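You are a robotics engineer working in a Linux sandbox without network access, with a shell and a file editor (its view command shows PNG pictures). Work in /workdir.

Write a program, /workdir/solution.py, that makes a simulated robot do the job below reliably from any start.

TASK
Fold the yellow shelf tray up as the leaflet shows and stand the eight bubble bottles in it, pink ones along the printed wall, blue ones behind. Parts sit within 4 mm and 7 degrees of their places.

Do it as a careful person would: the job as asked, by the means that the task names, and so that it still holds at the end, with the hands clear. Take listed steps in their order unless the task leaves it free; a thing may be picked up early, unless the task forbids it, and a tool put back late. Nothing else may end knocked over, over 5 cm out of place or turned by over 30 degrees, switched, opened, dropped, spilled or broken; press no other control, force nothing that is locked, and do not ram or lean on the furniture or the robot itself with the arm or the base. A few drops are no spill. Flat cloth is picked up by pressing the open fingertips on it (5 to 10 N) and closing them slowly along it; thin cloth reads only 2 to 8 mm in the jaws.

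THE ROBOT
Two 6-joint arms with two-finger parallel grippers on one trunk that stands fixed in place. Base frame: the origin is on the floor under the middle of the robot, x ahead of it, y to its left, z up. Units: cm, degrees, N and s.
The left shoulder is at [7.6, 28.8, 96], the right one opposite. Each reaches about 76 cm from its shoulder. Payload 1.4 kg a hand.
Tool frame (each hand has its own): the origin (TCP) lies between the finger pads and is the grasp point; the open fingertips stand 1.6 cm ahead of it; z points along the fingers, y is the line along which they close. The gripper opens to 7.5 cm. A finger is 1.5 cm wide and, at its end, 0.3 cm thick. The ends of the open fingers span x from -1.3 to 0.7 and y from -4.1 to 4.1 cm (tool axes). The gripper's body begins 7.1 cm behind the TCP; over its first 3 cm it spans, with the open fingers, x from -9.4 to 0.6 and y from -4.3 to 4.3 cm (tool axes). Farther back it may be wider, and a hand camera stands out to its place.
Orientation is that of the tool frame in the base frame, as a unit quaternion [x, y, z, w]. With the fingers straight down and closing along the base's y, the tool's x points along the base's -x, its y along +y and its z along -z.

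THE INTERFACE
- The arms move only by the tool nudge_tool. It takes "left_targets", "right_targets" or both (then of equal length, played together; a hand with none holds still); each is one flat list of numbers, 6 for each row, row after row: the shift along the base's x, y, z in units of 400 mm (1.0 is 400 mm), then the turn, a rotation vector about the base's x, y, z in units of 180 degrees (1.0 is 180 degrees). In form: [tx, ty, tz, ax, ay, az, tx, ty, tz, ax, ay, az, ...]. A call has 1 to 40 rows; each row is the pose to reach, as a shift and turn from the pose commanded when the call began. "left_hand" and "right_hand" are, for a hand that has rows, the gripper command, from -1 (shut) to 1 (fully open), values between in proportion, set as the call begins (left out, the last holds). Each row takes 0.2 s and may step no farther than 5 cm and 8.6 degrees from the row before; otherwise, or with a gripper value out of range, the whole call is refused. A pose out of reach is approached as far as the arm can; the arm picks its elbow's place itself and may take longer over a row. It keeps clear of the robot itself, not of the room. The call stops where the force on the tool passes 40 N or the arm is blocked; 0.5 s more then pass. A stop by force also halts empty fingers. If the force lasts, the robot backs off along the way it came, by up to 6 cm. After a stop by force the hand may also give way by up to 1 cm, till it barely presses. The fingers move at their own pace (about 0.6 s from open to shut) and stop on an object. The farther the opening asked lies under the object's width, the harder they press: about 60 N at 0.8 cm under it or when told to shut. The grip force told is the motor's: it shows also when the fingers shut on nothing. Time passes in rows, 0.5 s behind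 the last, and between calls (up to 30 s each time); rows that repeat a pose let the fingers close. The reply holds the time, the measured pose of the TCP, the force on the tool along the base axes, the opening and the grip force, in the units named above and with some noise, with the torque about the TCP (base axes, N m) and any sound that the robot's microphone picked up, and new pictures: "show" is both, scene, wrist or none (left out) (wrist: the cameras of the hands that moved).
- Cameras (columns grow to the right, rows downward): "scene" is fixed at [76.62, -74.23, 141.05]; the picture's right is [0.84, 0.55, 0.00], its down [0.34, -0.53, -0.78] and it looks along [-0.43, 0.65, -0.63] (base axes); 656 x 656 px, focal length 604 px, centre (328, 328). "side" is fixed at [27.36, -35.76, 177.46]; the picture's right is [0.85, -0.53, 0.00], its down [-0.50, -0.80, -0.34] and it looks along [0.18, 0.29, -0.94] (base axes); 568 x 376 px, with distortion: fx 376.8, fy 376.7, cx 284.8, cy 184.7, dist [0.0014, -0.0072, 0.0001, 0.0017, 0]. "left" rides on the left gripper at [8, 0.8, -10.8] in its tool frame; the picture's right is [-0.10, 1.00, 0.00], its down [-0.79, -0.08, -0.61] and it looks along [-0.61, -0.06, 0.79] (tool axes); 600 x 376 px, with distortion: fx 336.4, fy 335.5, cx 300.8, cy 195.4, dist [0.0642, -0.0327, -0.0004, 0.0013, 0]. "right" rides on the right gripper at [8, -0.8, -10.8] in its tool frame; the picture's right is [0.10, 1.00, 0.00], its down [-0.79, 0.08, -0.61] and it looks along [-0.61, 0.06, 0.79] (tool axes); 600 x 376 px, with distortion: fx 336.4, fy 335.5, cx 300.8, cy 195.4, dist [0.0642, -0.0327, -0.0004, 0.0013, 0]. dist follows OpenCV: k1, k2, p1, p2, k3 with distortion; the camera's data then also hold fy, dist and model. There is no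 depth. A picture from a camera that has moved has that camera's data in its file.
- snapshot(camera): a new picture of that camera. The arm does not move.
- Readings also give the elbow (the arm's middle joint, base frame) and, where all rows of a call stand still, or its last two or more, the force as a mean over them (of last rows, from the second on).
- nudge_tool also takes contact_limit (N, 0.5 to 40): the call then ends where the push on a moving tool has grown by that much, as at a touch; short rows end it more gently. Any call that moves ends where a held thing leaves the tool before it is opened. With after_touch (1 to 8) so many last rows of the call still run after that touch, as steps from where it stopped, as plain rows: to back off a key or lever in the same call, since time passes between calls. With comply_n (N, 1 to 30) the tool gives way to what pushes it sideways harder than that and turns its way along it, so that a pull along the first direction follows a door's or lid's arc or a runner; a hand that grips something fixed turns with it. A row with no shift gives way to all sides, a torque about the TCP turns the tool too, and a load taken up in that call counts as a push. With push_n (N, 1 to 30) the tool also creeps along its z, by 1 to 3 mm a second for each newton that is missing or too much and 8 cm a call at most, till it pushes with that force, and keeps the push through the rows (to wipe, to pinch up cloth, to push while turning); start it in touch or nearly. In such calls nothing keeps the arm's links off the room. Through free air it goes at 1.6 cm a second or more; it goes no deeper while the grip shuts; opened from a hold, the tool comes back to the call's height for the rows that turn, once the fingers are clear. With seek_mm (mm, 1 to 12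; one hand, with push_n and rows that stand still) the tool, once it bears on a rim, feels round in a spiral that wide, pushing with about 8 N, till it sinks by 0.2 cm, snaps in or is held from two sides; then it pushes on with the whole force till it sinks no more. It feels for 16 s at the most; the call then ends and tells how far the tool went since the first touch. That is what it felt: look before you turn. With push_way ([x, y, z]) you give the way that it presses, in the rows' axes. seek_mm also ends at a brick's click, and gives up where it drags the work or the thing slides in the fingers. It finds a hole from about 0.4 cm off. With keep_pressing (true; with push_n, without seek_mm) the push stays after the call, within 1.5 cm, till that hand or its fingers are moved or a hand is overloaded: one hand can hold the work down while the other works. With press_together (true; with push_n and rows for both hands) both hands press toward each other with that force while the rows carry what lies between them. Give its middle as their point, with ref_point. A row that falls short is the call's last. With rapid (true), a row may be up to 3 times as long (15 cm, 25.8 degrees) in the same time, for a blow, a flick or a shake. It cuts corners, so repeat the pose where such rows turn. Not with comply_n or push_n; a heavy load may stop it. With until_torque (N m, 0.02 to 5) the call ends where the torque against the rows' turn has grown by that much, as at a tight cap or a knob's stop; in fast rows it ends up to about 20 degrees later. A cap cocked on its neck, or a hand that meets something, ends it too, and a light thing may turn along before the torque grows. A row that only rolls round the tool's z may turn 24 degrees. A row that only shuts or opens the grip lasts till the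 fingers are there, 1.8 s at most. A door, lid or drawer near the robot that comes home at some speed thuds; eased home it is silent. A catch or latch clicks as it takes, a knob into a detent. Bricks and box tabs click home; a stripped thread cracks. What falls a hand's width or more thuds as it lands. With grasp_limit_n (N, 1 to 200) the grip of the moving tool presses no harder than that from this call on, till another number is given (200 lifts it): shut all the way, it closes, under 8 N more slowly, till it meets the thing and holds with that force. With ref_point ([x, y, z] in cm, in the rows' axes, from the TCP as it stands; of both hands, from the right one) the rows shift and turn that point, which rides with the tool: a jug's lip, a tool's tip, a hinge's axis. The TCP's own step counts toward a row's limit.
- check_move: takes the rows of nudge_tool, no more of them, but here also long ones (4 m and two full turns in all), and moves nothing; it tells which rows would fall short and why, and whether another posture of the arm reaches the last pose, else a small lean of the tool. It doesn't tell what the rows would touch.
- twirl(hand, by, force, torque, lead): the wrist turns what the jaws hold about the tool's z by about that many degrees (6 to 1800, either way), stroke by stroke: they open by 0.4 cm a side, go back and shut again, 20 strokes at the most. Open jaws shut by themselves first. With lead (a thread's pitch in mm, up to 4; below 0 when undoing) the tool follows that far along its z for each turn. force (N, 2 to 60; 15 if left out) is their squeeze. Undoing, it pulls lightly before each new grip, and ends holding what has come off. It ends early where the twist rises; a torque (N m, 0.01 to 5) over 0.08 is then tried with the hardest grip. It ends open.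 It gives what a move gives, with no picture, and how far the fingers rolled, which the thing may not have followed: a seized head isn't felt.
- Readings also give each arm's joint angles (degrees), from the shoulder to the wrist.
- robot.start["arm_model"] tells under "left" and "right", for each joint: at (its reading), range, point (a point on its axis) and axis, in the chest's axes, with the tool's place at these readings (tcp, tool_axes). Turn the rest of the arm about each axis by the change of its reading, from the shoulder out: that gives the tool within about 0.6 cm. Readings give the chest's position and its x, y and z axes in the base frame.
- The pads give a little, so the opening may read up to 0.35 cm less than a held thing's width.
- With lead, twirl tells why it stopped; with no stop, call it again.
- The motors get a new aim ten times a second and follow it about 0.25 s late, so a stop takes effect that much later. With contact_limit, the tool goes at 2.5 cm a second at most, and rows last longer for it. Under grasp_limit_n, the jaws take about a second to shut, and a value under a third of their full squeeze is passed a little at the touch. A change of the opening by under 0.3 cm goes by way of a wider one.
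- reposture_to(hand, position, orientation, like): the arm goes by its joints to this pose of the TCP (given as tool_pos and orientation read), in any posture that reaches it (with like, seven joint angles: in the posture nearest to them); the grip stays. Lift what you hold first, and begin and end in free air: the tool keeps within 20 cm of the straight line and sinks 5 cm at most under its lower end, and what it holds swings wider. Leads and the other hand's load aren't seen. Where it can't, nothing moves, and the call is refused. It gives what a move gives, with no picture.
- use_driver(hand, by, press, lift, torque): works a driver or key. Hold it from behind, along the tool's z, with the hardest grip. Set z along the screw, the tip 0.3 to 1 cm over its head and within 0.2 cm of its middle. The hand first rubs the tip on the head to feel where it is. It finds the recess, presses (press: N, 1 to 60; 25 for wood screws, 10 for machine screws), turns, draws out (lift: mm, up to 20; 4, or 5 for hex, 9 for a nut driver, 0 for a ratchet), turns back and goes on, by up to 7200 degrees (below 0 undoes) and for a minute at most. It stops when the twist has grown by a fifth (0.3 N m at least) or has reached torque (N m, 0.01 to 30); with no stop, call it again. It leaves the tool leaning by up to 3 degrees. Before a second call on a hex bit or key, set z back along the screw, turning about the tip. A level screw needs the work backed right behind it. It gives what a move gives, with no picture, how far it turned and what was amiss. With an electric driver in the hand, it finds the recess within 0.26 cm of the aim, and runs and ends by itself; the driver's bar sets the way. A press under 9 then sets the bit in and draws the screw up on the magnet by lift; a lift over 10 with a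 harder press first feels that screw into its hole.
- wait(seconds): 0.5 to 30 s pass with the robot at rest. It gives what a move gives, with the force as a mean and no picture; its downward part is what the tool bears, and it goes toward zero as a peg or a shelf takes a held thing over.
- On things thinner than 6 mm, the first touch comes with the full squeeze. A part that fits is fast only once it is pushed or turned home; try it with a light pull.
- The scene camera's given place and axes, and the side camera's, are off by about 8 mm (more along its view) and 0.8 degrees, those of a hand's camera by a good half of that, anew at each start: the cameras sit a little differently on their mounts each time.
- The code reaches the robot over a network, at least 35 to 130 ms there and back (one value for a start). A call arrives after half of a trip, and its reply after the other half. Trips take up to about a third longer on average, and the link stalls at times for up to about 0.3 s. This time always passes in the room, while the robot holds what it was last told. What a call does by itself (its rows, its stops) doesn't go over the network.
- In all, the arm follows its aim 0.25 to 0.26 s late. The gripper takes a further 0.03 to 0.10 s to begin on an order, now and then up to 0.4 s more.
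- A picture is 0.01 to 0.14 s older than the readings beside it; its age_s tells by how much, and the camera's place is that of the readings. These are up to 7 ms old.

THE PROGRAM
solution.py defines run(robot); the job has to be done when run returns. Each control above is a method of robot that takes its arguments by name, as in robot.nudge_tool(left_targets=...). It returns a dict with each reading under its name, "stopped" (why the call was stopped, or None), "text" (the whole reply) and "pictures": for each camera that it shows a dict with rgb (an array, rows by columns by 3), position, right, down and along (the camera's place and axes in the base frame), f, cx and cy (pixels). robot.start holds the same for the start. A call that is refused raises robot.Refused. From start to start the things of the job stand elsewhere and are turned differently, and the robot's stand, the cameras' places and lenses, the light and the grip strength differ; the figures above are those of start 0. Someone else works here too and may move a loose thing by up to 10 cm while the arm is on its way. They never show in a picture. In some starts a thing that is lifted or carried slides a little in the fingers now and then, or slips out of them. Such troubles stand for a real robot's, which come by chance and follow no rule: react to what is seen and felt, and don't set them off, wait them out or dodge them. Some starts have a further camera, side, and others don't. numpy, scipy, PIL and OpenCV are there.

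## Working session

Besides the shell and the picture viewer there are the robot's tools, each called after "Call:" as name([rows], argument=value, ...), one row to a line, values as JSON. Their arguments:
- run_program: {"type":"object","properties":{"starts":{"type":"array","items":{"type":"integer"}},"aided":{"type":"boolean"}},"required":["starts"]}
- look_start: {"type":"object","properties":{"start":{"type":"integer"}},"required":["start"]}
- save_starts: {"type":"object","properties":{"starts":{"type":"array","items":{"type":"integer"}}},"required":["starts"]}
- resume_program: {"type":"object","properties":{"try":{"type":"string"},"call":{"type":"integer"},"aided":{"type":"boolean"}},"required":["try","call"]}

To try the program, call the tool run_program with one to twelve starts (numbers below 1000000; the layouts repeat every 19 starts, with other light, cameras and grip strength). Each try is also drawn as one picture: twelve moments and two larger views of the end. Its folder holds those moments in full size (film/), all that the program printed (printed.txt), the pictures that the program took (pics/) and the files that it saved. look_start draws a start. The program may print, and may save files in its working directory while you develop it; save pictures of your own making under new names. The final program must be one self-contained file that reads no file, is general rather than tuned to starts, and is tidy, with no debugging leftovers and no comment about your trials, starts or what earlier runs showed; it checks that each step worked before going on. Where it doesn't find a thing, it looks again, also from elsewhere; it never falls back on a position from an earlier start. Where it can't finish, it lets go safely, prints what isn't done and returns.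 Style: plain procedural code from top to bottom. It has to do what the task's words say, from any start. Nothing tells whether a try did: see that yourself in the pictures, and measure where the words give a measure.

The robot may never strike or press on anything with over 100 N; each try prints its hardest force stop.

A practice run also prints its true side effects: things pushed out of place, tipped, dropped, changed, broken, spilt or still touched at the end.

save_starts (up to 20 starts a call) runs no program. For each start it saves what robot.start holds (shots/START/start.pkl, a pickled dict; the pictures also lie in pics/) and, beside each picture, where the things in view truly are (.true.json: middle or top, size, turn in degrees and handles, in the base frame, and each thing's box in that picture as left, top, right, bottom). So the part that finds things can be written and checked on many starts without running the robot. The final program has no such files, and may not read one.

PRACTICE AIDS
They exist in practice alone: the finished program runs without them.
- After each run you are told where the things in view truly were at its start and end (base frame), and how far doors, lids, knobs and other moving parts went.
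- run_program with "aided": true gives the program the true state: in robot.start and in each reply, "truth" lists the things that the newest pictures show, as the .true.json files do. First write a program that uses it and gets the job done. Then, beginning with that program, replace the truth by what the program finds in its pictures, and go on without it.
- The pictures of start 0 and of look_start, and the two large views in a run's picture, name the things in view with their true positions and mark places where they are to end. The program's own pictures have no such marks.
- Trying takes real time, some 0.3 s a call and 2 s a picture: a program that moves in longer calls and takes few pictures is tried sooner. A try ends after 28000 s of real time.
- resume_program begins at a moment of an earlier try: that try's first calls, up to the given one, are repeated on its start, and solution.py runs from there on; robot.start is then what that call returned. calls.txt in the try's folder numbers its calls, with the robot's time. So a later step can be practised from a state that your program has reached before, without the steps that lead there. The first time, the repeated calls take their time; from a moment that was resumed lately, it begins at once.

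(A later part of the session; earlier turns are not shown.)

Call:
run_program(starts=[200,201,202,203,204,205,206,207,208,209,210,211], aided=true)

```text
start 200: the program ran to its end; ended at 1609 s after 966 calls; force stops 0; side effects: none; picture: runs/130_start200/film.png
truly, at the start (base frame, cm): yellow shelf tray middle [49.1, 4.1, 74.1], turned -86.0 degrees; small bubble bottle middle [36.8, 25.4, 79.9], turned 18.0 degrees; small bubble bottle middle [41.9, -31.2, 79.9], turned 53.0 degrees; small bubble bottle middle [38.8, 34.8, 79.9], turned 44.0 degrees; small bubble bottle middle [36.4, -41.8, 79.9], turned -65.0 degrees; small bubble bottle middle [52.5, -32.3, 79.9], turned -9.0 degrees; small bubble bottle middle [55.2, 22.7, 79.9], turned 23.0 degrees; small bubble bottle middle [56.1, -44.7, 79.9], turned -21.0 degrees; small bubble bottle middle [61.7, 42.1, 79.9], turned -4.0 degrees; yellow shelf tray left inner wall middle [47.7, 22.6, 74.1], turned to -0.0 degrees (shut 90.0, open 0.0); yellow shelf tray left wall top middle [47.9, 19.9, 74.1], turned to -0.0 degrees (shut 90.0, open 0.0); lane divider middle [50.6, -85.9, 80.5], turned -90.0 degrees; yellow shelf tray left front ear middle [40.4, 16.1, 74.1], turned to -0.0 degrees (shut 90.0, open 0.0); lane divider middle [50.6, -88.7, 80.5], turned -90.0 degrees; yellow shelf tray left outer wall middle [48.1, 17.1, 74.1], turned to 0.0 degrees (shut 90.0, open 0.0)
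truly, at the end (base frame, cm): yellow shelf tray middle [42.6, 1.3, 74.1], turned -90.0 degrees; small bubble bottle middle [45.3, 3.7, 80.2], turned 25.0 degrees; small bubble bottle middle [45.4, -1.2, 80.2], turned 55.0 degrees; small bubble bottle middle [45.3, 8.3, 80.2], turned 34.0 degrees; small bubble bottle middle [45.3, -5.9, 80.2], turned -45.0 degrees; small bubble bottle middle [40.1, -1.2, 80.2], turned -5.0 degrees; small bubble bottle middle [40.2, 3.8, 80.2], turned 28.0 degrees; small bubble bottle middle [40.0, -6.0, 80.2], turned -4.0 degrees; small bubble bottle middle [40.2, 8.4, 80.2], turned -18.0 degrees; yellow shelf tray left wall top middle [42.7, 11.5, 79.0], turned to 91.8 degrees (shut 90.0, open 0.0); yellow shelf tray left front ear middle [39.5, 11.5, 76.5], turned to 89.4 degrees (shut 90.0, open 0.0); yellow shelf tray left outer wall middle [42.7, 11.8, 76.6], turned to 89.4 degrees (shut 90.0, open 0.0); yellow shelf tray left inner wall middle [42.7, 11.1, 76.6], turned to 87.4 degrees (shut 90.0, open 0.0); yellow shelf tray right wall top middle [42.6, -9.0, 79.0], turned to 93.2 degrees (shut 90.0, open 0.0); yellow shelf tray right front ear middle [39.4, -8.9, 76.5], turned to 89.4 degrees (shut 90.0, open 0.0); yellow shelf tray left back ear middle [45.9, 11.4, 76.6], turned to 89.4 degrees (shut 90.0, open 0.0)
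truly, parts that move: yellow shelf tray left inner wall turns from 90 (shut) to 0 (open) degrees: -0 at the start, -0 to 106.9 on the way, 87.4 at the end; yellow shelf tray left wall top turns from 90 (shut) to 0 (open) degrees: -0 at the start, -0 to 98 on the way, 91.8 at the end; yellow shelf tray left front ear turns from 90 (shut) to 0 (open) degrees: -0 at the start, -17 to 147.4 on the way, 89.4 at the end; yellow shelf tray left outer wall turns from 90 (shut) to 0 (open) degrees: 0 at the start, 0 to 90.5 on the way, 89.4 at the end; yellow shelf tray right front ear turns from 90 (shut) to 0 (open) degrees: 0 at the start, -5.8 to 145.4 on the way, 89.4 at the end; yellow shelf tray right inner wall turns from 90 (shut) to 0 (open) degrees: -0 at the start, -0 to 106.3 on the way, 85.9 at the end; yellow shelf tray right wall top turns from 90 (shut) to 0 (open) degrees: -0 at the start, -0 to 98.1 on the way, 93.2 at the end; yellow shelf tray front wall turns from 90 (shut) to 0 (open) degrees: -0 at the start, -0 to 144.2 on the way, 87.9 at the end
@175 SHORT call 175 ['right hand out of reach, approached as far as the arm can: row 5 (row 5: joint 3, 4 at its end (1 is at the shoul
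@175 RETRY begin_walls () a pose was out of reach
WORST 0.27

start 201: the program ran to its end; ended at 1457 s after 890 calls; force stops 0; side effects: none; picture: runs/130_start201/film.png
truly, at the start (base frame, cm): yellow shelf tray middle [43.7, -1.5, 74.1], turned -105.0 degrees; small bubble bottle middle [32.7, 19.4, 79.9], turned 21.0 degrees; small bubble bottle middle [32.0, -34.3, 79.9], turned -4.0 degrees; small bubble bottle middle [31.1, 29.7, 79.9], turned 30.0 degrees; small bubble bottle middle [37.9, -46.6, 79.9], turned 53.0 degrees; small bubble bottle middle [57.1, -29.0, 79.9], turned -21.0 degrees; small bubble bottle middle [41.6, 21.9, 79.9], turned 159.0 degrees; small bubble bottle middle [57.2, -39.9, 79.9], turned -14.0 degrees; small bubble bottle middle [44.8, 28.5, 79.9], turned 1.0 degrees; yellow shelf tray front wall middle [36.1, 0.5, 74.1], turned to -0.0 degrees (shut 90.0, open 0.0); yellow shelf tray left front ear middle [39.4, 12.6, 74.1], turned to -0.0 degrees (shut 90.0, open 0.0); yellow shelf tray left outer wall middle [47.0, 11.1, 74.1], turned to 0.0 degrees (shut 90.0, open 0.0); yellow shelf tray left wall top middle [47.7, 13.8, 74.1], turned to -0.0 degrees (shut 90.0, open 0.0); yellow shelf tray right front ear middle [33.0, -11.7, 74.1], turned to 0.0 degrees (shut 90.0, open 0.0); yellow shelf tray left inner wall middle [48.4, 16.4, 74.1], turned to -0.0 degrees (shut 90.0, open 0.0); yellow shelf tray right inner wall middle [39.0, -19.4, 74.1], turned to -0.0 degrees (shut 90.0, open 0.0)
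truly, at the end (base frame, cm): yellow shelf tray middle [41.4, 1.9, 74.1], turned -89.0 degrees; small bubble bottle middle [43.9, 9.2, 80.2], turned 43.0 degrees; small bubble bottle middle [44.1, -0.5, 80.2], turned 7.0 degrees; small bubble bottle middle [44.0, 4.5, 80.2], turned 30.0 degrees; small bubble bottle middle [44.1, -5.3, 80.2], turned 82.0 degrees; small bubble bottle middle [38.9, -0.5, 80.2], turned -21.0 degrees; small bubble bottle middle [38.8, 9.2, 80.2], turned 173.0 degrees; small bubble bottle middle [39.1, -5.2, 80.2], turned -1.0 degrees; small bubble bottle middle [38.9, 4.2, 80.2], turned 3.0 degrees; yellow shelf tray left wall top middle [41.2, 12.2, 79.0], turned to 92.5 degrees (shut 90.0, open 0.0); yellow shelf tray left front ear middle [38.1, 12.1, 76.5], turned to 89.4 degrees (shut 90.0, open 0.0); yellow shelf tray left outer wall middle [41.2, 12.5, 76.6], turned to 89.4 degrees (shut 90.0, open 0.0); yellow shelf tray left inner wall middle [41.3, 11.8, 76.6], turned to 86.7 degrees (shut 90.0, open 0.0); yellow shelf tray left back ear middle [44.5, 12.2, 76.6], turned to 89.4 degrees (shut 90.0, open 0.0); yellow shelf tray right wall top middle [41.5, -8.3, 79.0], turned to 92.4 degrees (shut 90.0, open 0.0); yellow shelf tray right front ear middle [38.3, -8.3, 76.5], turned to 89.4 degrees (shut 90.0, open 0.0)
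truly, parts that move: yellow shelf tray front wall turns from 90 (shut) to 0 (open) degrees: -0 at the start, -0 to 144.1 on the way, 88.4 at the end; yellow shelf tray left front ear turns from 90 (shut) to 0 (open) degrees: -0 at the start, -5.6 to 154.9 on the way, 89.4 at the end; yellow shelf tray left outer wall turns from 90 (shut) to 0 (open) degrees: 0 at the start, 0 to 90.6 on the way, 89.4 at the end; yellow shelf tray left wall top turns from 90 (shut) to 0 (open) degrees: -0 at the start, -0 to 98.6 on the way, 92.5 at the end; yellow shelf tray right front ear turns from 90 (shut) to 0 (open) degrees: 0 at the start, -16.9 to 150.2 on the way, 89.4 at the end; yellow shelf tray left inner wall turns from 90 (shut) to 0 (open) degrees: -0 at the start, -0 to 109.5 on the way, 86.7 at the end; yellow shelf tray right inner wall turns from 90 (shut) to 0 (open) degrees: -0 at the start, -0 to 109.8 on the way, 86.7 at the end; yellow shelf tray right wall top turns from 90 (shut) to 0 (open) degrees: -0 at the start, -0 to 98.1 on the way, 92.4 at the end
WORST 0.19

start 202: the program ran to its end; ended at 1548 s after 913 calls; force stops 1, the hardest at 40 N; side effects: none; picture: runs/130_start202/film.png
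truly, at the start (base frame, cm): yellow shelf tray middle [41.3, 5.9, 74.1], turned -96.0 degrees; small bubble bottle middle [30.9, 36.8, 79.9], turned -14.0 degrees; small bubble bottle middle [32.9, -22.4, 79.9], turned -9.0 degrees; small bubble bottle middle [32.3, 43.9, 79.9], turned 5.0 degrees; small bubble bottle middle [36.4, -37.4, 79.9], turned 78.0 degrees; small bubble bottle middle [43.8, -26.0, 79.9], turned 88.0 degrees; small bubble bottle middle [38.5, 32.4, 79.9], turned 24.0 degrees; small bubble bottle middle [57.7, -31.5, 79.9], turned -5.0 degrees; small bubble bottle middle [56.7, 45.2, 79.9], turned 160.0 degrees; yellow shelf tray left front ear middle [35.0, 19.3, 74.1], turned to -0.0 degrees (shut 90.0, open 0.0); yellow shelf tray front wall middle [33.4, 6.8, 74.1], turned to -0.0 degrees (shut 90.0, open 0.0); yellow shelf tray left outer wall middle [42.8, 18.9, 74.1], turned to 0.0 degrees (shut 90.0, open 0.0); yellow shelf tray left wall top middle [43.1, 21.6, 74.1], turned to -0.0 degrees (shut 90.0, open 0.0); yellow shelf tray left inner wall middle [43.4, 24.3, 74.1], turned to -0.0 degrees (shut 90.0, open 0.0); yellow shelf tray left back ear middle [50.4, 17.5, 74.1], turned to 0.0 degrees (shut 90.0, open 0.0); yellow shelf tray right front ear middle [32.2, -5.7, 74.1], turned to 0.0 degrees (shut 90.0, open 0.0)
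truly, at the end (base frame, cm): yellow shelf tray middle [40.9, 1.4, 74.1], turned -90.0 degrees; small bubble bottle middle [43.6, 3.7, 80.2], turned -31.0 degrees; small bubble bottle middle [43.4, -5.9, 80.2], turned -25.0 degrees; small bubble bottle middle [43.6, 8.6, 80.2], turned -25.0 degrees; small bubble bottle middle [43.5, -1.2, 80.2], turned 92.0 degrees; small bubble bottle middle [38.4, -1.1, 80.2], turned 83.0 degrees; small bubble bottle middle [38.4, 3.8, 80.2], turned 19.0 degrees; small bubble bottle middle [38.4, -5.7, 80.2], turned -3.0 degrees; small bubble bottle middle [38.5, 8.5, 80.2], turned 142.0 degrees; yellow shelf tray left wall top middle [40.9, 11.6, 79.0], turned to 93.1 degrees (shut 90.0, open 0.0); yellow shelf tray left front ear middle [37.8, 11.6, 76.5], turned to 89.4 degrees (shut 90.0, open 0.0); yellow shelf tray left outer wall middle [40.9, 11.9, 76.6], turned to 89.4 degrees (shut 90.0, open 0.0); yellow shelf tray left inner wall middle [40.9, 11.2, 76.6], turned to 86.0 degrees (shut 90.0, open 0.0); yellow shelf tray right wall top middle [40.8, -8.8, 79.0], turned to 90.1 degrees (shut 90.0, open 0.0); yellow shelf tray left back ear middle [44.0, 11.6, 76.5], turned to 89.5 degrees (shut 90.0, open 0.0); yellow shelf tray right front ear middle [37.7, -8.8, 76.5], turned to 89.4 degrees (shut 90.0, open 0.0)
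truly, parts that move: yellow shelf tray left front ear turns from 90 (shut) to 0 (open) degrees: -0 at the start, -6 to 150.5 on the way, 89.4 at the end; yellow shelf tray front wall turns from 90 (shut) to 0 (open) degrees: -0 at the start, -0 to 144.3 on the way, 88.5 at the end; yellow shelf tray left outer wall turns from 90 (shut) to 0 (open) degrees: 0 at the start, 0 to 90.5 on the way, 89.4 at the end; yellow shelf tray left wall top turns from 90 (shut) to 0 (open) degrees: -0 at the start, -0 to 98.3 on the way, 93.1 at the end; yellow shelf tray left inner wall turns from 90 (shut) to 0 (open) degrees: -0 at the start, -0 to 113.2 on the way, 86 at the end; yellow shelf tray left back ear turns from 90 (shut) to 0 (open) degrees: 0 at the start, -9.6 to 145.4 on the way, 89.5 at the end; yellow shelf tray right front ear turns from 90 (shut) to 0 (open) degrees: 0 at the start, -17.3 to 150 on the way, 89.4 at the end; yellow shelf tray right inner wall turns from 90 (shut) to 0 (open) degrees: -0 at the start, -0 to 110.8 on the way, 89 at the end
@216 RETRY raise_wall ('right', 1) stopped in row 3 (left hand): F at 40 N 
WORST 0.21

start 203: the program ran to its end; ended at 1498 s after 952 calls; force stops 0; side effects: none; picture: runs/130_start203/film.png
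truly, at the start (base frame, cm): yellow shelf tray middle [36.8, 2.6, 74.1], turned -97.0 degrees; small bubble bottle middle [22.1, 28.5, 79.9], turned 174.0 degrees; small bubble bottle middle [23.3, -21.9, 79.9], turned 23.0 degrees; small bubble bottle middle [25.0, 42.1, 79.9], turned 6.0 degrees; small bubble bottle middle [24.1, -30.9, 79.9], turned 80.0 degrees; small bubble bottle middle [39.7, -32.1, 79.9], turned 12.0 degrees; small bubble bottle middle [44.0, 31.3, 79.9], turned 16.0 degrees; small bubble bottle middle [30.8, -37.1, 79.9], turned 7.0 degrees; small bubble bottle middle [30.7, 27.5, 79.9], turned 150.0 degrees; yellow shelf tray left front ear middle [30.6, 16.0, 74.1], turned to -0.0 degrees (shut 90.0, open 0.0); yellow shelf tray left outer wall middle [38.4, 15.5, 74.1], turned to 0.0 degrees (shut 90.0, open 0.0); yellow shelf tray left wall top middle [38.7, 18.2, 74.1], turned to -0.0 degrees (shut 90.0, open 0.0); yellow shelf tray front wall middle [28.9, 3.5, 74.1], turned to -0.0 degrees (shut 90.0, open 0.0); yellow shelf tray left inner wall middle [39.0, 21.0, 74.1], turned to -0.0 degrees (shut 90.0, open 0.0); yellow shelf tray right inner wall middle [34.6, -15.8, 74.1], turned to -0.0 degrees (shut 90.0, open 0.0); yellow shelf tray left back ear middle [46.0, 14.1, 74.1], turned to 0.0 degrees (shut 90.0, open 0.0)
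truly, at the end (base frame, cm): yellow shelf tray middle [39.4, 1.6, 74.1], turned -91.0 degrees; small bubble bottle middle [42.2, 3.9, 80.2], turned 177.0 degrees; small bubble bottle middle [42.0, -0.9, 80.2], turned 24.0 degrees; small bubble bottle middle [42.2, 8.7, 80.2], turned -29.0 degrees; small bubble bottle middle [42.0, -5.6, 80.2], turned 84.0 degrees; small bubble bottle middle [36.9, -0.9, 80.2], turned 16.0 degrees; small bubble bottle middle [37.1, 8.7, 80.2], turned 12.0 degrees; small bubble bottle middle [36.8, -5.6, 80.2], turned 23.0 degrees; small bubble bottle middle [37.1, 4.1, 80.2], turned 154.0 degrees; yellow shelf tray left wall top middle [39.6, 11.8, 79.0], turned to 93.0 degrees (shut 90.0, open 0.0); yellow shelf tray left front ear middle [36.5, 11.8, 76.5], turned to 89.4 degrees (shut 90.0, open 0.0); yellow shelf tray left outer wall middle [39.6, 12.1, 76.6], turned to 89.4 degrees (shut 90.0, open 0.0); yellow shelf tray left inner wall middle [39.6, 11.4, 76.6], turned to 86.2 degrees (shut 90.0, open 0.0); yellow shelf tray left back ear middle [42.8, 11.7, 76.6], turned to 89.4 degrees (shut 90.0, open 0.0); yellow shelf tray right wall top middle [39.3, -8.6, 79.1], turned to 86.2 degrees (shut 90.0, open 0.0); yellow shelf tray right front ear middle [36.1, -8.6, 76.5], turned to 89.4 degrees (shut 90.0, open 0.0)
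truly, parts that move: yellow shelf tray left front ear turns from 90 (shut) to 0 (open) degrees: -0 at the start, -4.4 to 151 on the way, 89.4 at the end; yellow shelf tray left outer wall turns from 90 (shut) to 0 (open) degrees: 0 at the start, 0 to 90.7 on the way, 89.4 at the end; yellow shelf tray left wall top turns from 90 (shut) to 0 (open) degrees: -0 at the start, -0 to 98.6 on the way, 93 at the end; yellow shelf tray front wall turns from 90 (shut) to 0 (open) degrees: -0 at the start, -0 to 143.8 on the way, 88.8 at the end; yellow shelf tray left inner wall turns from 90 (shut) to 0 (open) degrees: -0 at the start, -0 to 110 on the way, 86.2 at the end; yellow shelf tray right inner wall turns from 90 (shut) to 0 (open) degrees: -0 at the start, -0 to 111.3 on the way, 93 at the end; yellow shelf tray left back ear turns from 90 (shut) to 0 (open) degrees: 0 at the start, -9.1 to 165.7 on the way, 89.4 at the end; yellow shelf tray right wall top turns from 90 (shut) to 0 (open) degrees: -0 at the start, -0 to 97.2 on the way, 86.2 at the end
WORST 0.22

start 204: the program ran to its end; ended at 1608 s after 929 calls; force stops 0; side effects: none; picture: runs/130_start204/film.png
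truly, at the start (base frame, cm): yellow shelf tray middle [36.7, 7.4, 74.1], turned -78.0 degrees; small bubble bottle middle [33.3, 34.7, 79.9], turned 3.0 degrees; small bubble bottle middle [26.6, -20.0, 79.9], turned 32.0 degrees; small bubble bottle middle [27.5, 41.5, 79.9], turned 152.0 degrees; small bubble bottle middle [31.0, -33.0, 79.9], turned 67.0 degrees; small bubble bottle middle [34.7, -21.2, 79.9], turned -70.0 degrees; small bubble bottle middle [51.7, 29.9, 79.9], turned 14.0 degrees; small bubble bottle middle [49.3, -18.3, 79.9], turned -18.0 degrees; small bubble bottle middle [53.3, 49.0, 79.9], turned 21.0 degrees; yellow shelf tray left outer wall middle [33.9, 20.1, 74.1], turned to 0.0 degrees (shut 90.0, open 0.0); yellow shelf tray left wall top middle [33.3, 22.8, 74.1], turned to -0.0 degrees (shut 90.0, open 0.0); yellow shelf tray left inner wall middle [32.7, 25.5, 74.1], turned to -0.0 degrees (shut 90.0, open 0.0); yellow shelf tray left front ear middle [26.4, 18.0, 74.1], turned to -0.0 degrees (shut 90.0, open 0.0); yellow shelf tray left back ear middle [41.6, 21.4, 74.1], turned to 0.0 degrees (shut 90.0, open 0.0); yellow shelf tray front wall middle [29.0, 5.7, 74.1], turned to -0.0 degrees (shut 90.0, open 0.0); yellow shelf tray back wall middle [44.4, 9.1, 74.1], turned to -0.0 degrees (shut 90.0, open 0.0)
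truly, at the end (base frame, cm): yellow shelf tray middle [41.1, 1.8, 74.1], turned -90.0 degrees; small bubble bottle middle [43.8, 4.3, 80.2], turned -8.0 degrees; small bubble bottle middle [43.9, -5.4, 80.2], turned 7.0 degrees; small bubble bottle middle [43.7, 9.0, 80.2], turned 122.0 degrees; small bubble bottle middle [43.8, -0.7, 80.2], turned 76.0 degrees; small bubble bottle middle [38.6, -0.8, 80.2], turned -86.0 degrees; small bubble bottle middle [38.7, 4.3, 80.2], turned 13.0 degrees; small bubble bottle middle [38.7, -5.4, 80.2], turned -32.0 degrees; small bubble bottle middle [38.8, 8.9, 80.2], turned -2.0 degrees; yellow shelf tray left wall top middle [41.1, 12.0, 79.0], turned to 92.1 degrees (shut 90.0, open 0.0); yellow shelf tray left front ear middle [38.0, 12.0, 76.5], turned to 89.4 degrees (shut 90.0, open 0.0); yellow shelf tray left outer wall middle [41.1, 12.3, 76.6], turned to 89.4 degrees (shut 90.0, open 0.0); yellow shelf tray left inner wall middle [41.1, 11.6, 76.6], turned to 87.0 degrees (shut 90.0, open 0.0); yellow shelf tray right wall top middle [41.1, -8.4, 79.1], turned to 85.8 degrees (shut 90.0, open 0.0); yellow shelf tray right front ear middle [38.0, -8.4, 76.5], turned to 89.4 degrees (shut 90.0, open 0.0); yellow shelf tray left back ear middle [44.4, 12.0, 76.6], turned to 89.4 degrees (shut 90.0, open 0.0)
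truly, parts that move: yellow shelf tray left outer wall turns from 90 (shut) to 0 (open) degrees: 0 at the start, 0 to 90.6 on the way, 89.4 at the end; yellow shelf tray left wall top turns from 90 (shut) to 0 (open) degrees: -0 at the start, -0 to 98.5 on the way, 92.1 at the end; yellow shelf tray left inner wall turns from 90 (shut) to 0 (open) degrees: -0 at the start, -0 to 109.1 on the way, 87 at the end; yellow shelf tray left front ear turns from 90 (shut) to 0 (open) degrees: -0 at the start, -18.3 to 148.6 on the way, 89.4 at the end; yellow shelf tray left back ear turns from 90 (shut) to 0 (open) degrees: 0 at the start, -23.5 to 139.5 on the way, 89.4 at the end; yellow shelf tray front wall turns from 90 (shut) to 0 (open) degrees: -0 at the start, -0 to 144.6 on the way, 88 at the end; yellow shelf tray back wall turns from 90 (shut) to 0 (open) degrees: -0 at the start, -0 to 146.6 on the way, 86 at the end; yellow shelf tray right inner wall turns from 90 (shut) to 0 (open) degrees: -0 at the start, -0 to 109.7 on the way, 93.4 at the end
WORST 0.27

start 205: the program ran to its end; ended at 1471 s after 910 calls; force stops 0; side effects: none; picture: runs/130_start205/film.png
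truly, at the start (base frame, cm): yellow shelf tray middle [50.7, -2.4, 74.1], turned -97.0 degrees; small bubble bottle middle [35.7, 20.1, 79.9], turned -3.0 degrees; small bubble bottle middle [36.6, -32.6, 79.9], turned 19.0 degrees; small bubble bottle middle [40.0, 32.3, 79.9], turned 72.0 degrees; small bubble bottle middle [36.7, -45.6, 79.9], turned -94.0 degrees; small bubble bottle middle [53.4, -32.4, 79.9], turned -51.0 degrees; small bubble bottle middle [53.1, 24.0, 79.9], turned -92.0 degrees; small bubble bottle middle [53.3, -42.9, 79.9], turned 21.0 degrees; small bubble bottle middle [62.8, 25.9, 79.9], turned 76.0 degrees; yellow shelf tray right front ear middle [41.6, -14.0, 74.1], turned to 0.0 degrees (shut 90.0, open 0.0); yellow shelf tray right inner wall middle [48.6, -20.8, 74.1], turned to -0.0 degrees (shut 90.0, open 0.0); yellow shelf tray right wall top middle [48.9, -18.1, 74.1], turned to -0.0 degrees (shut 90.0, open 0.0); yellow shelf tray right outer wall middle [49.2, -15.3, 74.1], turned to 0.0 degrees (shut 90.0, open 0.0); yellow shelf tray front wall middle [42.9, -1.5, 74.1], turned to -0.0 degrees (shut 90.0, open 0.0); yellow shelf tray right back ear middle [57.0, -15.8, 74.1], turned to -0.0 degrees (shut 90.0, open 0.0); yellow shelf tray back wall middle [58.6, -3.3, 74.1], turned to -0.0 degrees (shut 90.0, open 0.0)
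truly, at the end (base frame, cm): yellow shelf tray middle [42.1, 2.1, 74.1], turned -89.0 degrees; small bubble bottle middle [44.7, 9.5, 80.2], turned 15.0 degrees; small bubble bottle middle [44.8, -0.3, 80.2], turned 26.0 degrees; small bubble bottle middle [44.9, 4.5, 80.2], turned 64.0 degrees; small bubble bottle middle [44.8, -4.9, 80.2], turned -65.0 degrees; small bubble bottle middle [39.7, -0.3, 80.2], turned -46.0 degrees; small bubble bottle middle [39.6, 4.6, 80.2], turned -85.0 degrees; small bubble bottle middle [39.8, -5.1, 80.2], turned 40.0 degrees; small bubble bottle middle [39.7, 9.3, 80.2], turned 82.0 degrees; yellow shelf tray left wall top middle [42.0, 12.4, 79.0], turned to 92.3 degrees (shut 90.0, open 0.0); yellow shelf tray left front ear middle [38.8, 12.3, 76.5], turned to 89.4 degrees (shut 90.0, open 0.0); yellow shelf tray left outer wall middle [42.0, 12.7, 76.6], turned to 89.4 degrees (shut 90.0, open 0.0); yellow shelf tray left inner wall middle [42.0, 12.0, 76.6], turned to 86.9 degrees (shut 90.0, open 0.0); yellow shelf tray right wall top middle [42.3, -8.1, 79.1], turned to 85.6 degrees (shut 90.0, open 0.0); yellow shelf tray right front ear middle [39.1, -8.1, 76.5], turned to 89.4 degrees (shut 90.0, open 0.0); yellow shelf tray left back ear middle [45.2, 12.4, 76.6], turned to 89.4 degrees (shut 90.0, open 0.0)
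truly, parts that move: yellow shelf tray right front ear turns from 90 (shut) to 0 (open) degrees: 0 at the start, -16.7 to 146.5 on the way, 89.4 at the end; yellow shelf tray right inner wall turns from 90 (shut) to 0 (open) degrees: -0 at the start, -0 to 109.8 on the way, 93.5 at the end; yellow shelf tray right wall top turns from 90 (shut) to 0 (open) degrees: -0 at the start, -0 to 97.8 on the way, 85.6 at the end; yellow shelf tray right outer wall turns from 90 (shut) to 0 (open) degrees: 0 at the start, 0 to 90.5 on the way, 89.4 at the end; yellow shelf tray front wall turns from 90 (shut) to 0 (open) degrees: -0 at the start, -0 to 144 on the way, 88.5 at the end; yellow shelf tray right back ear turns from 90 (shut) to 0 (open) degrees: -0 at the start, -23.9 to 140.1 on the way, 89.4 at the end; yellow shelf tray back wall turns from 90 (shut) to 0 (open) degrees: -0 at the start, -0 to 146.8 on the way, 86 at the end; yellow shelf tray left front ear turns from 90 (shut) to 0 (open) degrees: -0 at the start, -5.4 to 149.6 on the way, 89.4 at the end
WORST 0.3

start 206: the program ran to its end; ended at 1578 s after 947 calls; force stops 1, the hardest at 40 N; side effects: none; picture: runs/130_start206/film.png
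truly, at the start (base frame, cm): yellow shelf tray middle [36.7, -2.9, 74.1], turned -114.0 degrees; small bubble bottle middle [30.9, 24.4, 79.9], turned 30.0 degrees; small bubble bottle middle [32.6, -31.3, 79.9], turned 12.0 degrees; small bubble bottle middle [32.9, 38.2, 79.9], turned 30.0 degrees; small bubble bottle middle [32.3, -44.1, 79.9], turned 22.0 degrees; small bubble bottle middle [44.0, -29.8, 79.9], turned -2.0 degrees; small bubble bottle middle [47.7, 17.5, 79.9], turned 2.0 degrees; small bubble bottle middle [40.3, -44.4, 79.9], turned 46.0 degrees; small bubble bottle middle [38.6, 30.6, 79.9], turned 65.0 degrees; yellow shelf tray right back ear middle [38.7, -17.6, 74.1], turned to 0.0 degrees (shut 90.0, open 0.0); yellow shelf tray right wall top middle [30.2, -17.3, 74.1], turned to -0.0 degrees (shut 90.0, open 0.0); yellow shelf tray right outer wall middle [31.4, -14.8, 74.1], turned to 0.0 degrees (shut 90.0, open 0.0); yellow shelf tray right inner wall middle [29.1, -19.8, 74.1], turned to -0.0 degrees (shut 90.0, open 0.0); yellow shelf tray left front ear middle [34.8, 11.7, 74.1], turned to -0.0 degrees (shut 90.0, open 0.0); yellow shelf tray right front ear middle [24.5, -11.2, 74.1], turned to 0.0 degrees (shut 90.0, open 0.0); yellow shelf tray front wall middle [29.5, 0.3, 74.1], turned to -0.0 degrees (shut 90.0, open 0.0)
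truly, at the end (base frame, cm): yellow shelf tray middle [40.2, 1.7, 74.1], turned -90.0 degrees; small bubble bottle middle [42.8, 9.0, 80.2], turned 46.0 degrees; small bubble bottle middle [43.0, -0.8, 80.2], turned 16.0 degrees; small bubble bottle middle [43.0, 4.1, 80.2], turned 13.0 degrees; small bubble bottle middle [42.9, -5.6, 80.2], turned 50.0 degrees; small bubble bottle middle [37.5, -0.9, 80.2], turned -1.0 degrees; small bubble bottle middle [37.7, 9.0, 80.2], turned 19.0 degrees; small bubble bottle middle [37.8, -5.5, 80.2], turned 70.0 degrees; small bubble bottle middle [37.8, 4.1, 80.2], turned 64.0 degrees; yellow shelf tray left wall top middle [40.2, 11.9, 79.0], turned to 91.8 degrees (shut 90.0, open 0.0); yellow shelf tray left front ear middle [37.1, 11.9, 76.5], turned to 89.4 degrees (shut 90.0, open 0.0); yellow shelf tray left outer wall middle [40.2, 12.2, 76.6], turned to 89.4 degrees (shut 90.0, open 0.0); yellow shelf tray left inner wall middle [40.2, 11.5, 76.6], turned to 87.4 degrees (shut 90.0, open 0.0); yellow shelf tray right wall top middle [40.3, -8.5, 79.1], turned to 86.9 degrees (shut 90.0, open 0.0); yellow shelf tray right front ear middle [37.1, -8.5, 76.5], turned to 89.4 degrees (shut 90.0, open 0.0); yellow shelf tray left back ear middle [43.4, 11.9, 76.5], turned to 89.4 degrees (shut 90.0, open 0.0)
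truly, parts that move: yellow shelf tray right back ear turns from 90 (shut) to 0 (open) degrees: 0 at the start, -22.7 to 162 on the way, 89.4 at the end; yellow shelf tray right wall top turns from 90 (shut) to 0 (open) degrees: -0 at the start, -0.1 to 98.8 on the way, 86.9 at the end; yellow shelf tray right outer wall turns from 90 (shut) to 0 (open) degrees: 0 at the start, 0 to 90.6 on the way, 89.4 at the end; yellow shelf tray right inner wall turns from 90 (shut) to 0 (open) degrees: -0 at the start, -0 to 110.9 on the way, 92.2 at the end; yellow shelf tray left front ear turns from 90 (shut) to 0 (open) degrees: -0 at the start, -6.4 to 151 on the way, 89.4 at the end; yellow shelf tray right front ear turns from 90 (shut) to 0 (open) degrees: 0 at the start, -17.6 to 151.4 on the way, 89.4 at the end; yellow shelf tray front wall turns from 90 (shut) to 0 (open) degrees: -0 at the start, -0 to 144.4 on the way, 88.5 at the end; yellow shelf tray left inner wall turns from 90 (shut) to 0 (open) degrees: -0 at the start, -0.1 to 110.9 on the way, 87.4 at the end
@272 RETRY raise_wall ('right', 1) stopped in row 7 (left hand): F at 40 N 
WORST 0.27

start 207: the program ran to its end; ended at 1589 s after 953 calls; force stops 0; side effects: none; picture: runs/130_start207/film.png
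truly, at the start (base frame, cm): yellow shelf tray middle [51.9, -10.3, 74.1], turned -89.0 degrees; small bubble bottle middle [42.8, 19.6, 79.9], turned 73.0 degrees; small bubble bottle middle [41.8, -38.3, 79.9], turned 18.0 degrees; small bubble bottle middle [37.8, 31.7, 79.9], turned 5.0 degrees; small bubble bottle middle [46.4, -52.6, 79.9], turned 73.0 degrees; small bubble bottle middle [49.1, -38.1, 79.9], turned -24.0 degrees; small bubble bottle middle [60.8, 14.3, 79.9], turned -23.0 degrees; small bubble bottle middle [62.7, -47.3, 79.9], turned 112.0 degrees; small bubble bottle middle [44.7, 26.9, 79.9], turned 32.0 degrees; yellow shelf tray right front ear middle [44.3, -23.0, 74.1], turned to 0.0 degrees (shut 90.0, open 0.0); yellow shelf tray front wall middle [43.9, -10.4, 74.1], turned to -0.0 degrees (shut 90.0, open 0.0); yellow shelf tray right outer wall middle [52.1, -23.3, 74.1], turned to 0.0 degrees (shut 90.0, open 0.0); yellow shelf tray right wall top middle [52.1, -26.1, 74.1], turned to -0.0 degrees (shut 90.0, open 0.0); yellow shelf tray right inner wall middle [52.2, -28.8, 74.1], turned to -0.0 degrees (shut 90.0, open 0.0); yellow shelf tray left front ear middle [43.9, 2.1, 74.1], turned to -0.0 degrees (shut 90.0, open 0.0); yellow shelf tray right back ear middle [59.8, -22.7, 74.1], turned to -0.0 degrees (shut 90.0, open 0.0)
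truly, at the end (base frame, cm): yellow shelf tray middle [42.2, 1.6, 74.1], turned -90.0 degrees; small bubble bottle middle [44.9, 4.2, 80.2], turned 84.0 degrees; small bubble bottle middle [44.8, -0.9, 80.2], turned 32.0 degrees; small bubble bottle middle [44.6, 8.7, 80.2], turned 1.0 degrees; small bubble bottle middle [44.8, -5.5, 80.2], turned 101.0 degrees; small bubble bottle middle [39.6, -0.9, 80.2], turned -13.0 degrees; small bubble bottle middle [39.7, 8.8, 80.2], turned -8.0 degrees; small bubble bottle middle [39.7, -5.5, 80.2], turned 134.0 degrees; small bubble bottle middle [39.8, 4.1, 80.2], turned 36.0 degrees; yellow shelf tray left wall top middle [42.1, 11.9, 79.0], turned to 91.5 degrees (shut 90.0, open 0.0); yellow shelf tray left front ear middle [39.0, 11.8, 76.5], turned to 89.4 degrees (shut 90.0, open 0.0); yellow shelf tray left outer wall middle [42.1, 12.2, 76.6], turned to 89.4 degrees (shut 90.0, open 0.0); yellow shelf tray left inner wall middle [42.1, 11.5, 76.6], turned to 87.7 degrees (shut 90.0, open 0.0); yellow shelf tray right wall top middle [42.2, -8.6, 79.0], turned to 92.3 degrees (shut 90.0, open 0.0); yellow shelf tray right front ear middle [39.1, -8.6, 76.5], turned to 89.4 degrees (shut 90.0, open 0.0); yellow shelf tray left back ear middle [45.4, 11.9, 76.6], turned to 89.4 degrees (shut 90.0, open 0.0)
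truly, parts that move: yellow shelf tray right front ear turns from 90 (shut) to 0 (open) degrees: 0 at the start, -15.9 to 155.2 on the way, 89.4 at the end; yellow shelf tray front wall turns from 90 (shut) to 0 (open) degrees: -0 at the start, -0 to 143.8 on the way, 88.3 at the end; yellow shelf tray right outer wall turns from 90 (shut) to 0 (open) degrees: 0 at the start, 0 to 90.6 on the way, 89.4 at the end; yellow shelf tray right wall top turns from 90 (shut) to 0 (open) degrees: -0 at the start, -0.1 to 97.8 on the way, 92.3 at the end; yellow shelf tray right inner wall turns from 90 (shut) to 0 (open) degrees: -0 at the start, -0 to 110.9 on the way, 86.9 at the end; yellow shelf tray left front ear turns from 90 (shut) to 0 (open) degrees: -0 at the start, -4.3 to 148.3 on the way, 89.4 at the end; yellow shelf tray right back ear turns from 90 (shut) to 0 (open) degrees: -0 at the start, -23.2 to 141.6 on the way, 89.4 at the end; yellow shelf tray left inner wall turns from 90 (shut) to 0 (open) degrees: -0 at the start, -0 to 109.6 on the way, 87.7 at the end
WORST 0.25

start 208: the program ran to its end; ended at 1580 s after 981 calls; force stops 0; side effects: none; picture: runs/130_start208/film.png
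truly, at the start (base frame, cm): yellow shelf tray middle [37.7, -10.1, 74.1], turned -69.0 degrees; small bubble bottle middle [37.6, 20.0, 79.9], turned -171.0 degrees; small bubble bottle middle [35.7, -40.1, 79.9], turned 20.0 degrees; small bubble bottle middle [33.1, 29.6, 79.9], turned 43.0 degrees; small bubble bottle middle [32.1, -52.9, 79.9], turned 39.0 degrees; small bubble bottle middle [57.5, -33.6, 79.9], turned 7.0 degrees; small bubble bottle middle [50.0, 17.3, 79.9], turned -33.0 degrees; small bubble bottle middle [43.8, -41.3, 79.9], turned 14.0 degrees; small bubble bottle middle [48.4, 30.6, 79.9], turned 125.0 degrees; yellow shelf tray left inner wall middle [31.1, 7.2, 74.1], turned to -0.0 degrees (shut 90.0, open 0.0); yellow shelf tray left wall top middle [32.0, 4.6, 74.1], turned to -0.0 degrees (shut 90.0, open 0.0); yellow shelf tray left front ear middle [26.0, -1.2, 74.1], turned to -0.0 degrees (shut 90.0, open 0.0); yellow shelf tray left outer wall middle [33.1, 2.0, 74.1], turned to 0.0 degrees (shut 90.0, open 0.0); yellow shelf tray left back ear middle [40.5, 4.4, 74.1], turned to 0.0 degrees (shut 90.0, open 0.0); yellow shelf tray front wall middle [30.4, -12.9, 74.1], turned to -0.0 degrees (shut 90.0, open 0.0); yellow shelf tray back wall middle [45.1, -7.2, 74.1], turned to -0.0 degrees (shut 90.0, open 0.0)
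truly, at the end (base frame, cm): yellow shelf tray middle [40.3, 2.5, 74.1], turned -89.0 degrees; small bubble bottle middle [43.0, 5.1, 80.2], turned -154.0 degrees; small bubble bottle middle [43.1, 0.0, 80.2], turned 42.0 degrees; small bubble bottle middle [42.8, 9.6, 80.2], turned 44.0 degrees; small bubble bottle middle [43.0, -4.7, 80.2], turned 82.0 degrees; small bubble bottle middle [37.8, 0.0, 80.2], turned 12.0 degrees; small bubble bottle middle [37.7, 9.5, 80.2], turned -18.0 degrees; small bubble bottle middle [38.0, -5.0, 80.2], turned 32.0 degrees; small bubble bottle middle [37.9, 5.0, 80.2], turned 123.0 degrees; yellow shelf tray left wall top middle [40.1, 12.7, 79.0], turned to 92.7 degrees (shut 90.0, open 0.0); yellow shelf tray left front ear middle [36.9, 12.6, 76.5], turned to 89.4 degrees (shut 90.0, open 0.0); yellow shelf tray left outer wall middle [40.1, 13.0, 76.6], turned to 89.4 degrees (shut 90.0, open 0.0); yellow shelf tray left inner wall middle [40.1, 12.3, 76.6], turned to 86.4 degrees (shut 90.0, open 0.0); yellow shelf tray right wall top middle [40.5, -7.7, 79.0], turned to 90.7 degrees (shut 90.0, open 0.0); yellow shelf tray right front ear middle [37.3, -7.8, 76.5], turned to 89.4 degrees (shut 90.0, open 0.0); yellow shelf tray right outer wall middle [40.5, -8.1, 76.6], turned to 89.4 degrees (shut 90.0, open 0.0)
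truly, parts that move: yellow shelf tray left inner wall turns from 90 (shut) to 0 (open) degrees: -0 at the start, -0 to 106.7 on the way, 86.4 at the end; yellow shelf tray left wall top turns from 90 (shut) to 0 (open) degrees: -0 at the start, -0 to 98.4 on the way, 92.7 at the end; yellow shelf tray left front ear turns from 90 (shut) to 0 (open) degrees: -0 at the start, -4.3 to 151.3 on the way, 89.4 at the end; yellow shelf tray left outer wall turns from 90 (shut) to 0 (open) degrees: 0 at the start, 0 to 90.6 on the way, 89.4 at the end; yellow shelf tray left back ear turns from 90 (shut) to 0 (open) degrees: 0 at the start, -10.1 to 139.9 on the way, 89.4 at the end; yellow shelf tray front wall turns from 90 (shut) to 0 (open) degrees: -0 at the start, -0 to 143.8 on the way, 88.5 at the end; yellow shelf tray back wall turns from 90 (shut) to 0 (open) degrees: -0 at the start, -0 to 146.4 on the way, 86.2 at the end; yellow shelf tray right front ear turns from 90 (shut) to 0 (open) degrees: 0 at the start, -16 to 148.2 on the way, 89.4 at the end
WORST 0.28

start 209: the program ran to its end; ended at 1659 s after 1007 calls; force stops 0; side effects: none; picture: runs/130_start209/film.png
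truly, at the start (base frame, cm): yellow shelf tray middle [44.0, -1.8, 74.1], turned -108.0 degrees; small bubble bottle middle [41.3, 25.5, 79.9], turned 4.0 degrees; small bubble bottle middle [42.9, -30.2, 79.9], turned 167.0 degrees; small bubble bottle middle [44.5, 34.3, 79.9], turned 35.0 degrees; small bubble bottle middle [36.6, -38.7, 79.9], turned 72.0 degrees; small bubble bottle middle [56.8, -29.0, 79.9], turned 7.0 degrees; small bubble bottle middle [49.6, 22.2, 79.9], turned -28.0 degrees; small bubble bottle middle [58.8, -42.8, 79.9], turned 13.0 degrees; small bubble bottle middle [63.6, 21.7, 79.9], turned 69.0 degrees; yellow shelf tray left front ear middle [40.6, 12.5, 74.1], turned to -0.0 degrees (shut 90.0, open 0.0); yellow shelf tray front wall middle [36.5, 0.7, 74.1], turned to -0.0 degrees (shut 90.0, open 0.0); yellow shelf tray left outer wall middle [48.1, 10.5, 74.1], turned to 0.0 degrees (shut 90.0, open 0.0); yellow shelf tray left wall top middle [49.0, 13.2, 74.1], turned to -0.0 degrees (shut 90.0, open 0.0); yellow shelf tray left inner wall middle [49.8, 15.8, 74.1], turned to -0.0 degrees (shut 90.0, open 0.0); yellow shelf tray right front ear middle [32.7, -11.3, 74.1], turned to 0.0 degrees (shut 90.0, open 0.0); yellow shelf tray left back ear middle [55.3, 7.6, 74.1], turned to 0.0 degrees (shut 90.0, open 0.0)
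truly, at the end (base frame, cm): yellow shelf tray middle [42.8, 1.8, 74.1], turned -90.0 degrees; small bubble bottle middle [45.3, 9.0, 80.2], turned 10.0 degrees; small bubble bottle middle [45.4, -0.7, 80.2], turned 169.0 degrees; small bubble bottle middle [45.5, 4.3, 80.2], turned 27.0 degrees; small bubble bottle middle [45.5, -5.3, 80.2], turned 90.0 degrees; small bubble bottle middle [40.4, -0.6, 80.2], turned 8.0 degrees; small bubble bottle middle [40.2, 9.1, 80.2], turned -19.0 degrees; small bubble bottle middle [40.5, -5.3, 80.2], turned 28.0 degrees; small bubble bottle middle [40.3, 4.4, 80.2], turned 75.0 degrees; yellow shelf tray left wall top middle [42.7, 12.1, 79.0], turned to 91.4 degrees (shut 90.0, open 0.0); yellow shelf tray left front ear middle [39.6, 12.0, 76.5], turned to 89.4 degrees (shut 90.0, open 0.0); yellow shelf tray left outer wall middle [42.7, 12.4, 76.6], turned to 89.4 degrees (shut 90.0, open 0.0); yellow shelf tray left inner wall middle [42.7, 11.7, 76.6], turned to 87.8 degrees (shut 90.0, open 0.0); yellow shelf tray right wall top middle [42.9, -8.4, 79.0], turned to 92.1 degrees (shut 90.0, open 0.0); yellow shelf tray right front ear middle [39.7, -8.4, 76.5], turned to 89.4 degrees (shut 90.0, open 0.0); yellow shelf tray left back ear middle [46.0, 12.1, 76.6], turned to 89.4 degrees (shut 90.0, open 0.0)
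truly, parts that move: yellow shelf tray left front ear turns from 90 (shut) to 0 (open) degrees: -0 at the start, -16.9 to 151.1 on the way, 89.4 at the end; yellow shelf tray front wall turns from 90 (shut) to 0 (open) degrees: -0 at the start, -0 to 144.1 on the way, 88.3 at the end; yellow shelf tray left outer wall turns from 90 (shut) to 0 (open) degrees: 0 at the start, 0 to 90.6 on the way, 89.4 at the end; yellow shelf tray left wall top turns from 90 (shut) to 0 (open) degrees: -0 at the start, -0 to 98.5 on the way, 91.4 at the end; yellow shelf tray left inner wall turns from 90 (shut) to 0 (open) degrees: -0 at the start, -0 to 110.7 on the way, 87.8 at the end; yellow shelf tray right front ear turns from 90 (shut) to 0 (open) degrees: 0 at the start, -5.7 to 150.1 on the way, 89.4 at the end; yellow shelf tray left back ear turns from 90 (shut) to 0 (open) degrees: 0 at the start, -22.4 to 141.2 on the way, 89.4 at the end; yellow shelf tray right inner wall turns from 90 (shut) to 0 (open) degrees: -0 at the start, -0 to 111.1 on the way, 87.1 at the end
WORST 0.27

start 210: the program ran to its end; ended at 1403 s after 864 calls; force stops 0; side effects: none; picture: runs/130_start210/film.png
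truly, at the start (base frame, cm): yellow shelf tray middle [44.5, -2.1, 74.1], turned -109.0 degrees; small bubble bottle middle [36.2, 18.0, 79.9], turned 18.0 degrees; small bubble bottle middle [37.3, -36.8, 79.9], turned 17.0 degrees; small bubble bottle middle [40.6, 32.6, 79.9], turned -108.0 degrees; small bubble bottle middle [42.5, -44.1, 79.9], turned 63.0 degrees; small bubble bottle middle [47.4, -34.2, 79.9], turned 60.0 degrees; small bubble bottle middle [54.5, 26.1, 79.9], turned -2.0 degrees; small bubble bottle middle [59.7, -33.3, 79.9], turned 111.0 degrees; small bubble bottle middle [64.0, 30.8, 79.9], turned 67.0 degrees; yellow shelf tray right inner wall middle [38.4, -19.6, 74.1], turned to -0.0 degrees (shut 90.0, open 0.0); yellow shelf tray right wall top middle [39.3, -17.0, 74.1], turned to -0.0 degrees (shut 90.0, open 0.0); yellow shelf tray right outer wall middle [40.2, -14.4, 74.1], turned to 0.0 degrees (shut 90.0, open 0.0); yellow shelf tray right front ear middle [33.0, -11.3, 74.1], turned to 0.0 degrees (shut 90.0, open 0.0); yellow shelf tray right back ear middle [47.7, -16.5, 74.1], turned to -0.0 degrees (shut 90.0, open 0.0); yellow shelf tray front wall middle [37.1, 0.5, 74.1], turned to -0.0 degrees (shut 90.0, open 0.0); yellow shelf tray back wall middle [52.0, -4.7, 74.1], turned to -0.0 degrees (shut 90.0, open 0.0)
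truly, at the end (base frame, cm): yellow shelf tray middle [42.9, 1.7, 74.1], turned -90.0 degrees; small bubble bottle middle [45.6, 8.8, 80.2], turned 40.0 degrees; small bubble bottle middle [45.6, -0.9, 80.2], turned 30.0 degrees; small bubble bottle middle [45.7, 4.1, 80.2], turned -113.0 degrees; small bubble bottle middle [45.7, -5.5, 80.2], turned 78.0 degrees; small bubble bottle middle [40.3, -0.8, 80.2], turned 64.0 degrees; small bubble bottle middle [40.4, 4.1, 80.2], turned 1.0 degrees; small bubble bottle middle [40.5, -5.5, 80.2], turned 115.0 degrees; small bubble bottle middle [40.4, 8.8, 80.2], turned 65.0 degrees; yellow shelf tray left wall top middle [42.9, 11.9, 79.0], turned to 93.0 degrees (shut 90.0, open 0.0); yellow shelf tray left front ear middle [39.8, 11.9, 76.5], turned to 89.4 degrees (shut 90.0, open 0.0); yellow shelf tray left outer wall middle [42.9, 12.2, 76.6], turned to 89.4 degrees (shut 90.0, open 0.0); yellow shelf tray left inner wall middle [42.9, 11.5, 76.6], turned to 86.2 degrees (shut 90.0, open 0.0); yellow shelf tray right wall top middle [42.9, -8.6, 79.0], turned to 92.4 degrees (shut 90.0, open 0.0); yellow shelf tray right front ear middle [39.8, -8.6, 76.5], turned to 89.4 degrees (shut 90.0, open 0.0); yellow shelf tray left back ear middle [46.1, 11.9, 76.6], turned to 89.4 degrees (shut 90.0, open 0.0)
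truly, parts that move: yellow shelf tray right inner wall turns from 90 (shut) to 0 (open) degrees: -0 at the start, -0 to 108.8 on the way, 86.7 at the end; yellow shelf tray right wall top turns from 90 (shut) to 0 (open) degrees: -0 at the start, -0 to 98.5 on the way, 92.4 at the end; yellow shelf tray right outer wall turns from 90 (shut) to 0 (open) degrees: 0 at the start, 0 to 90.6 on the way, 89.4 at the end; yellow shelf tray right front ear turns from 90 (shut) to 0 (open) degrees: 0 at the start, -2.9 to 155.4 on the way, 89.4 at the end; yellow shelf tray right back ear turns from 90 (shut) to 0 (open) degrees: -0 at the start, -9.8 to 144.6 on the way, 89.4 at the end; yellow shelf tray front wall turns from 90 (shut) to 0 (open) degrees: -0 at the start, -0 to 143.7 on the way, 88.9 at the end; yellow shelf tray back wall turns from 90 (shut) to 0 (open) degrees: -0 at the start, -0 to 146.3 on the way, 86.1 at the end; yellow shelf tray left front ear turns from 90 (shut) to 0 (open) degrees: -0 at the start, -15.2 to 149.9 on the way, 89.4 at the end
WORST 0.25

start 211: the program ran to its end; ended at 1410 s after 871 calls; force stops 2, the hardest at 40 N; side effects: none; picture: runs/130_start211/film.png
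truly, at the start (base frame, cm): yellow shelf tray middle [36.9, 9.8, 74.1], turned -101.0 degrees; small bubble bottle middle [25.3, 26.2, 79.9], turned 12.0 degrees; small bubble bottle middle [28.5, -23.7, 79.9], turned 19.0 degrees; small bubble bottle middle [26.9, 47.7, 79.9], turned 22.0 degrees; small bubble bottle middle [26.2, -33.7, 79.9], turned 56.0 degrees; small bubble bottle middle [42.7, -20.7, 79.9], turned -128.0 degrees; small bubble bottle middle [48.4, 27.0, 79.9], turned -2.0 degrees; small bubble bottle middle [33.6, -32.7, 79.9], turned -72.0 degrees; small bubble bottle middle [43.5, 39.9, 79.9], turned 129.0 degrees; yellow shelf tray front wall middle [29.1, 11.3, 74.1], turned to -0.0 degrees (shut 90.0, open 0.0); yellow shelf tray left front ear middle [31.7, 23.6, 74.1], turned to -0.0 degrees (shut 90.0, open 0.0); yellow shelf tray left outer wall middle [39.4, 22.5, 74.1], turned to 0.0 degrees (shut 90.0, open 0.0); yellow shelf tray left wall top middle [39.9, 25.3, 74.1], turned to -0.0 degrees (shut 90.0, open 0.0); yellow shelf tray back wall middle [44.7, 8.3, 74.1], turned to -0.0 degrees (shut 90.0, open 0.0); yellow shelf tray right front ear middle [26.9, -1.1, 74.1], turned to 0.0 degrees (shut 90.0, open 0.0); yellow shelf tray left inner wall middle [40.4, 28.0, 74.1], turned to -0.0 degrees (shut 90.0, open 0.0)
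truly, at the end (base frame, cm): yellow shelf tray middle [42.1, 2.1, 74.1], turned -90.0 degrees; small bubble bottle middle [44.7, 4.6, 80.2], turned 25.0 degrees; small bubble bottle middle [44.8, -0.4, 80.2], turned 4.0 degrees; small bubble bottle middle [44.8, 9.4, 80.2], turned -20.0 degrees; small bubble bottle middle [63.2, -5.9, 76.4], turned -89.0 degrees; small bubble bottle middle [49.5, -35.0, 79.9], turned -149.0 degrees; small bubble bottle middle [52.1, 36.4, 79.9], turned 10.0 degrees; small bubble bottle middle [34.2, -34.8, 79.9], turned -77.0 degrees; small bubble bottle middle [43.5, 39.9, 79.9], turned 129.0 degrees; yellow shelf tray left wall top middle [42.1, 12.4, 79.0], turned to 92.3 degrees (shut 90.0, open 0.0); yellow shelf tray left front ear middle [39.0, 12.4, 76.5], turned to 89.4 degrees (shut 90.0, open 0.0); yellow shelf tray left outer wall middle [42.1, 12.7, 76.6], turned to 89.4 degrees (shut 90.0, open 0.0); yellow shelf tray left inner wall middle [42.1, 12.0, 76.6], turned to 86.9 degrees (shut 90.0, open 0.0); yellow shelf tray left back ear middle [45.4, 12.4, 76.6], turned to 89.4 degrees (shut 90.0, open 0.0); yellow shelf tray right wall top middle [42.1, -8.1, 79.0], turned to 92.5 degrees (shut 90.0, open 0.0); yellow shelf tray right front ear middle [39.0, -8.1, 76.5], turned to 89.4 degrees (shut 90.0, open 0.0)
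truly, parts that move: yellow shelf tray front wall turns from 90 (shut) to 0 (open) degrees: -0 at the start, -0 to 143.3 on the way, 88.5 at the end; yellow shelf tray left front ear turns from 90 (shut) to 0 (open) degrees: -0 at the start, -1.3 to 155.1 on the way, 89.4 at the end; yellow shelf tray left outer wall turns from 90 (shut) to 0 (open) degrees: 0 at the start, 0 to 90.6 on the way, 89.4 at the end; yellow shelf tray left wall top turns from 90 (shut) to 0 (open) degrees: -0 at the start, -0.1 to 98.3 on the way, 92.3 at the end; yellow shelf tray back wall turns from 90 (shut) to 0 (open) degrees: -0 at the start, -0 to 146.6 on the way, 86.2 at the end; yellow shelf tray right front ear turns from 90 (shut) to 0 (open) degrees: 0 at the start, -14.3 to 146 on the way, 89.4 at the end; yellow shelf tray left inner wall turns from 90 (shut) to 0 (open) degrees: -0 at the start, -0.1 to 110.9 on the way, 86.9 at the end; yellow shelf tray left back ear turns from 90 (shut) to 0 (open) degrees: 0 at the start, -10.3 to 144.7 on the way, 89.4 at the end
@202 RETRY begin_walls () stopped in row 7 (left hand): F at 40 N 
@234 RETRY begin_walls () stopped in row 4 (left hand): F at 40 N 
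@718 SHORT call 718 ["right hand out of reach, approached as far as the arm can: row 1 (row 1: the arm would meet the robot's body; sho
@752 RETRY fill_next () stopped in row 23 (right hand): the held thing left the tool; the commanded pose is now the measured one
@780 recount {'blue': 1, 'pink': 0}
@780 RETRY fill_next () a blue bottle is missing
@802 recount {'blue': 1, 'pink': 0}
@802 RETRY fill_next () a blue bottle is missing
@824 recount {'blue': 1, 'pink': 0}
@824 RETRY fill_next () a blue bottle is missing
@846 recount {'blue': 1, 'pink': 0}
@846 RETRY fill_next () a blue bottle is missing
@868 recount {'blue': 1, 'pink': 0}
@868 RETRY fill_next () a blue bottle is missing
@868 TROUBLE a blue bottle is missing
WORST 7.05
```

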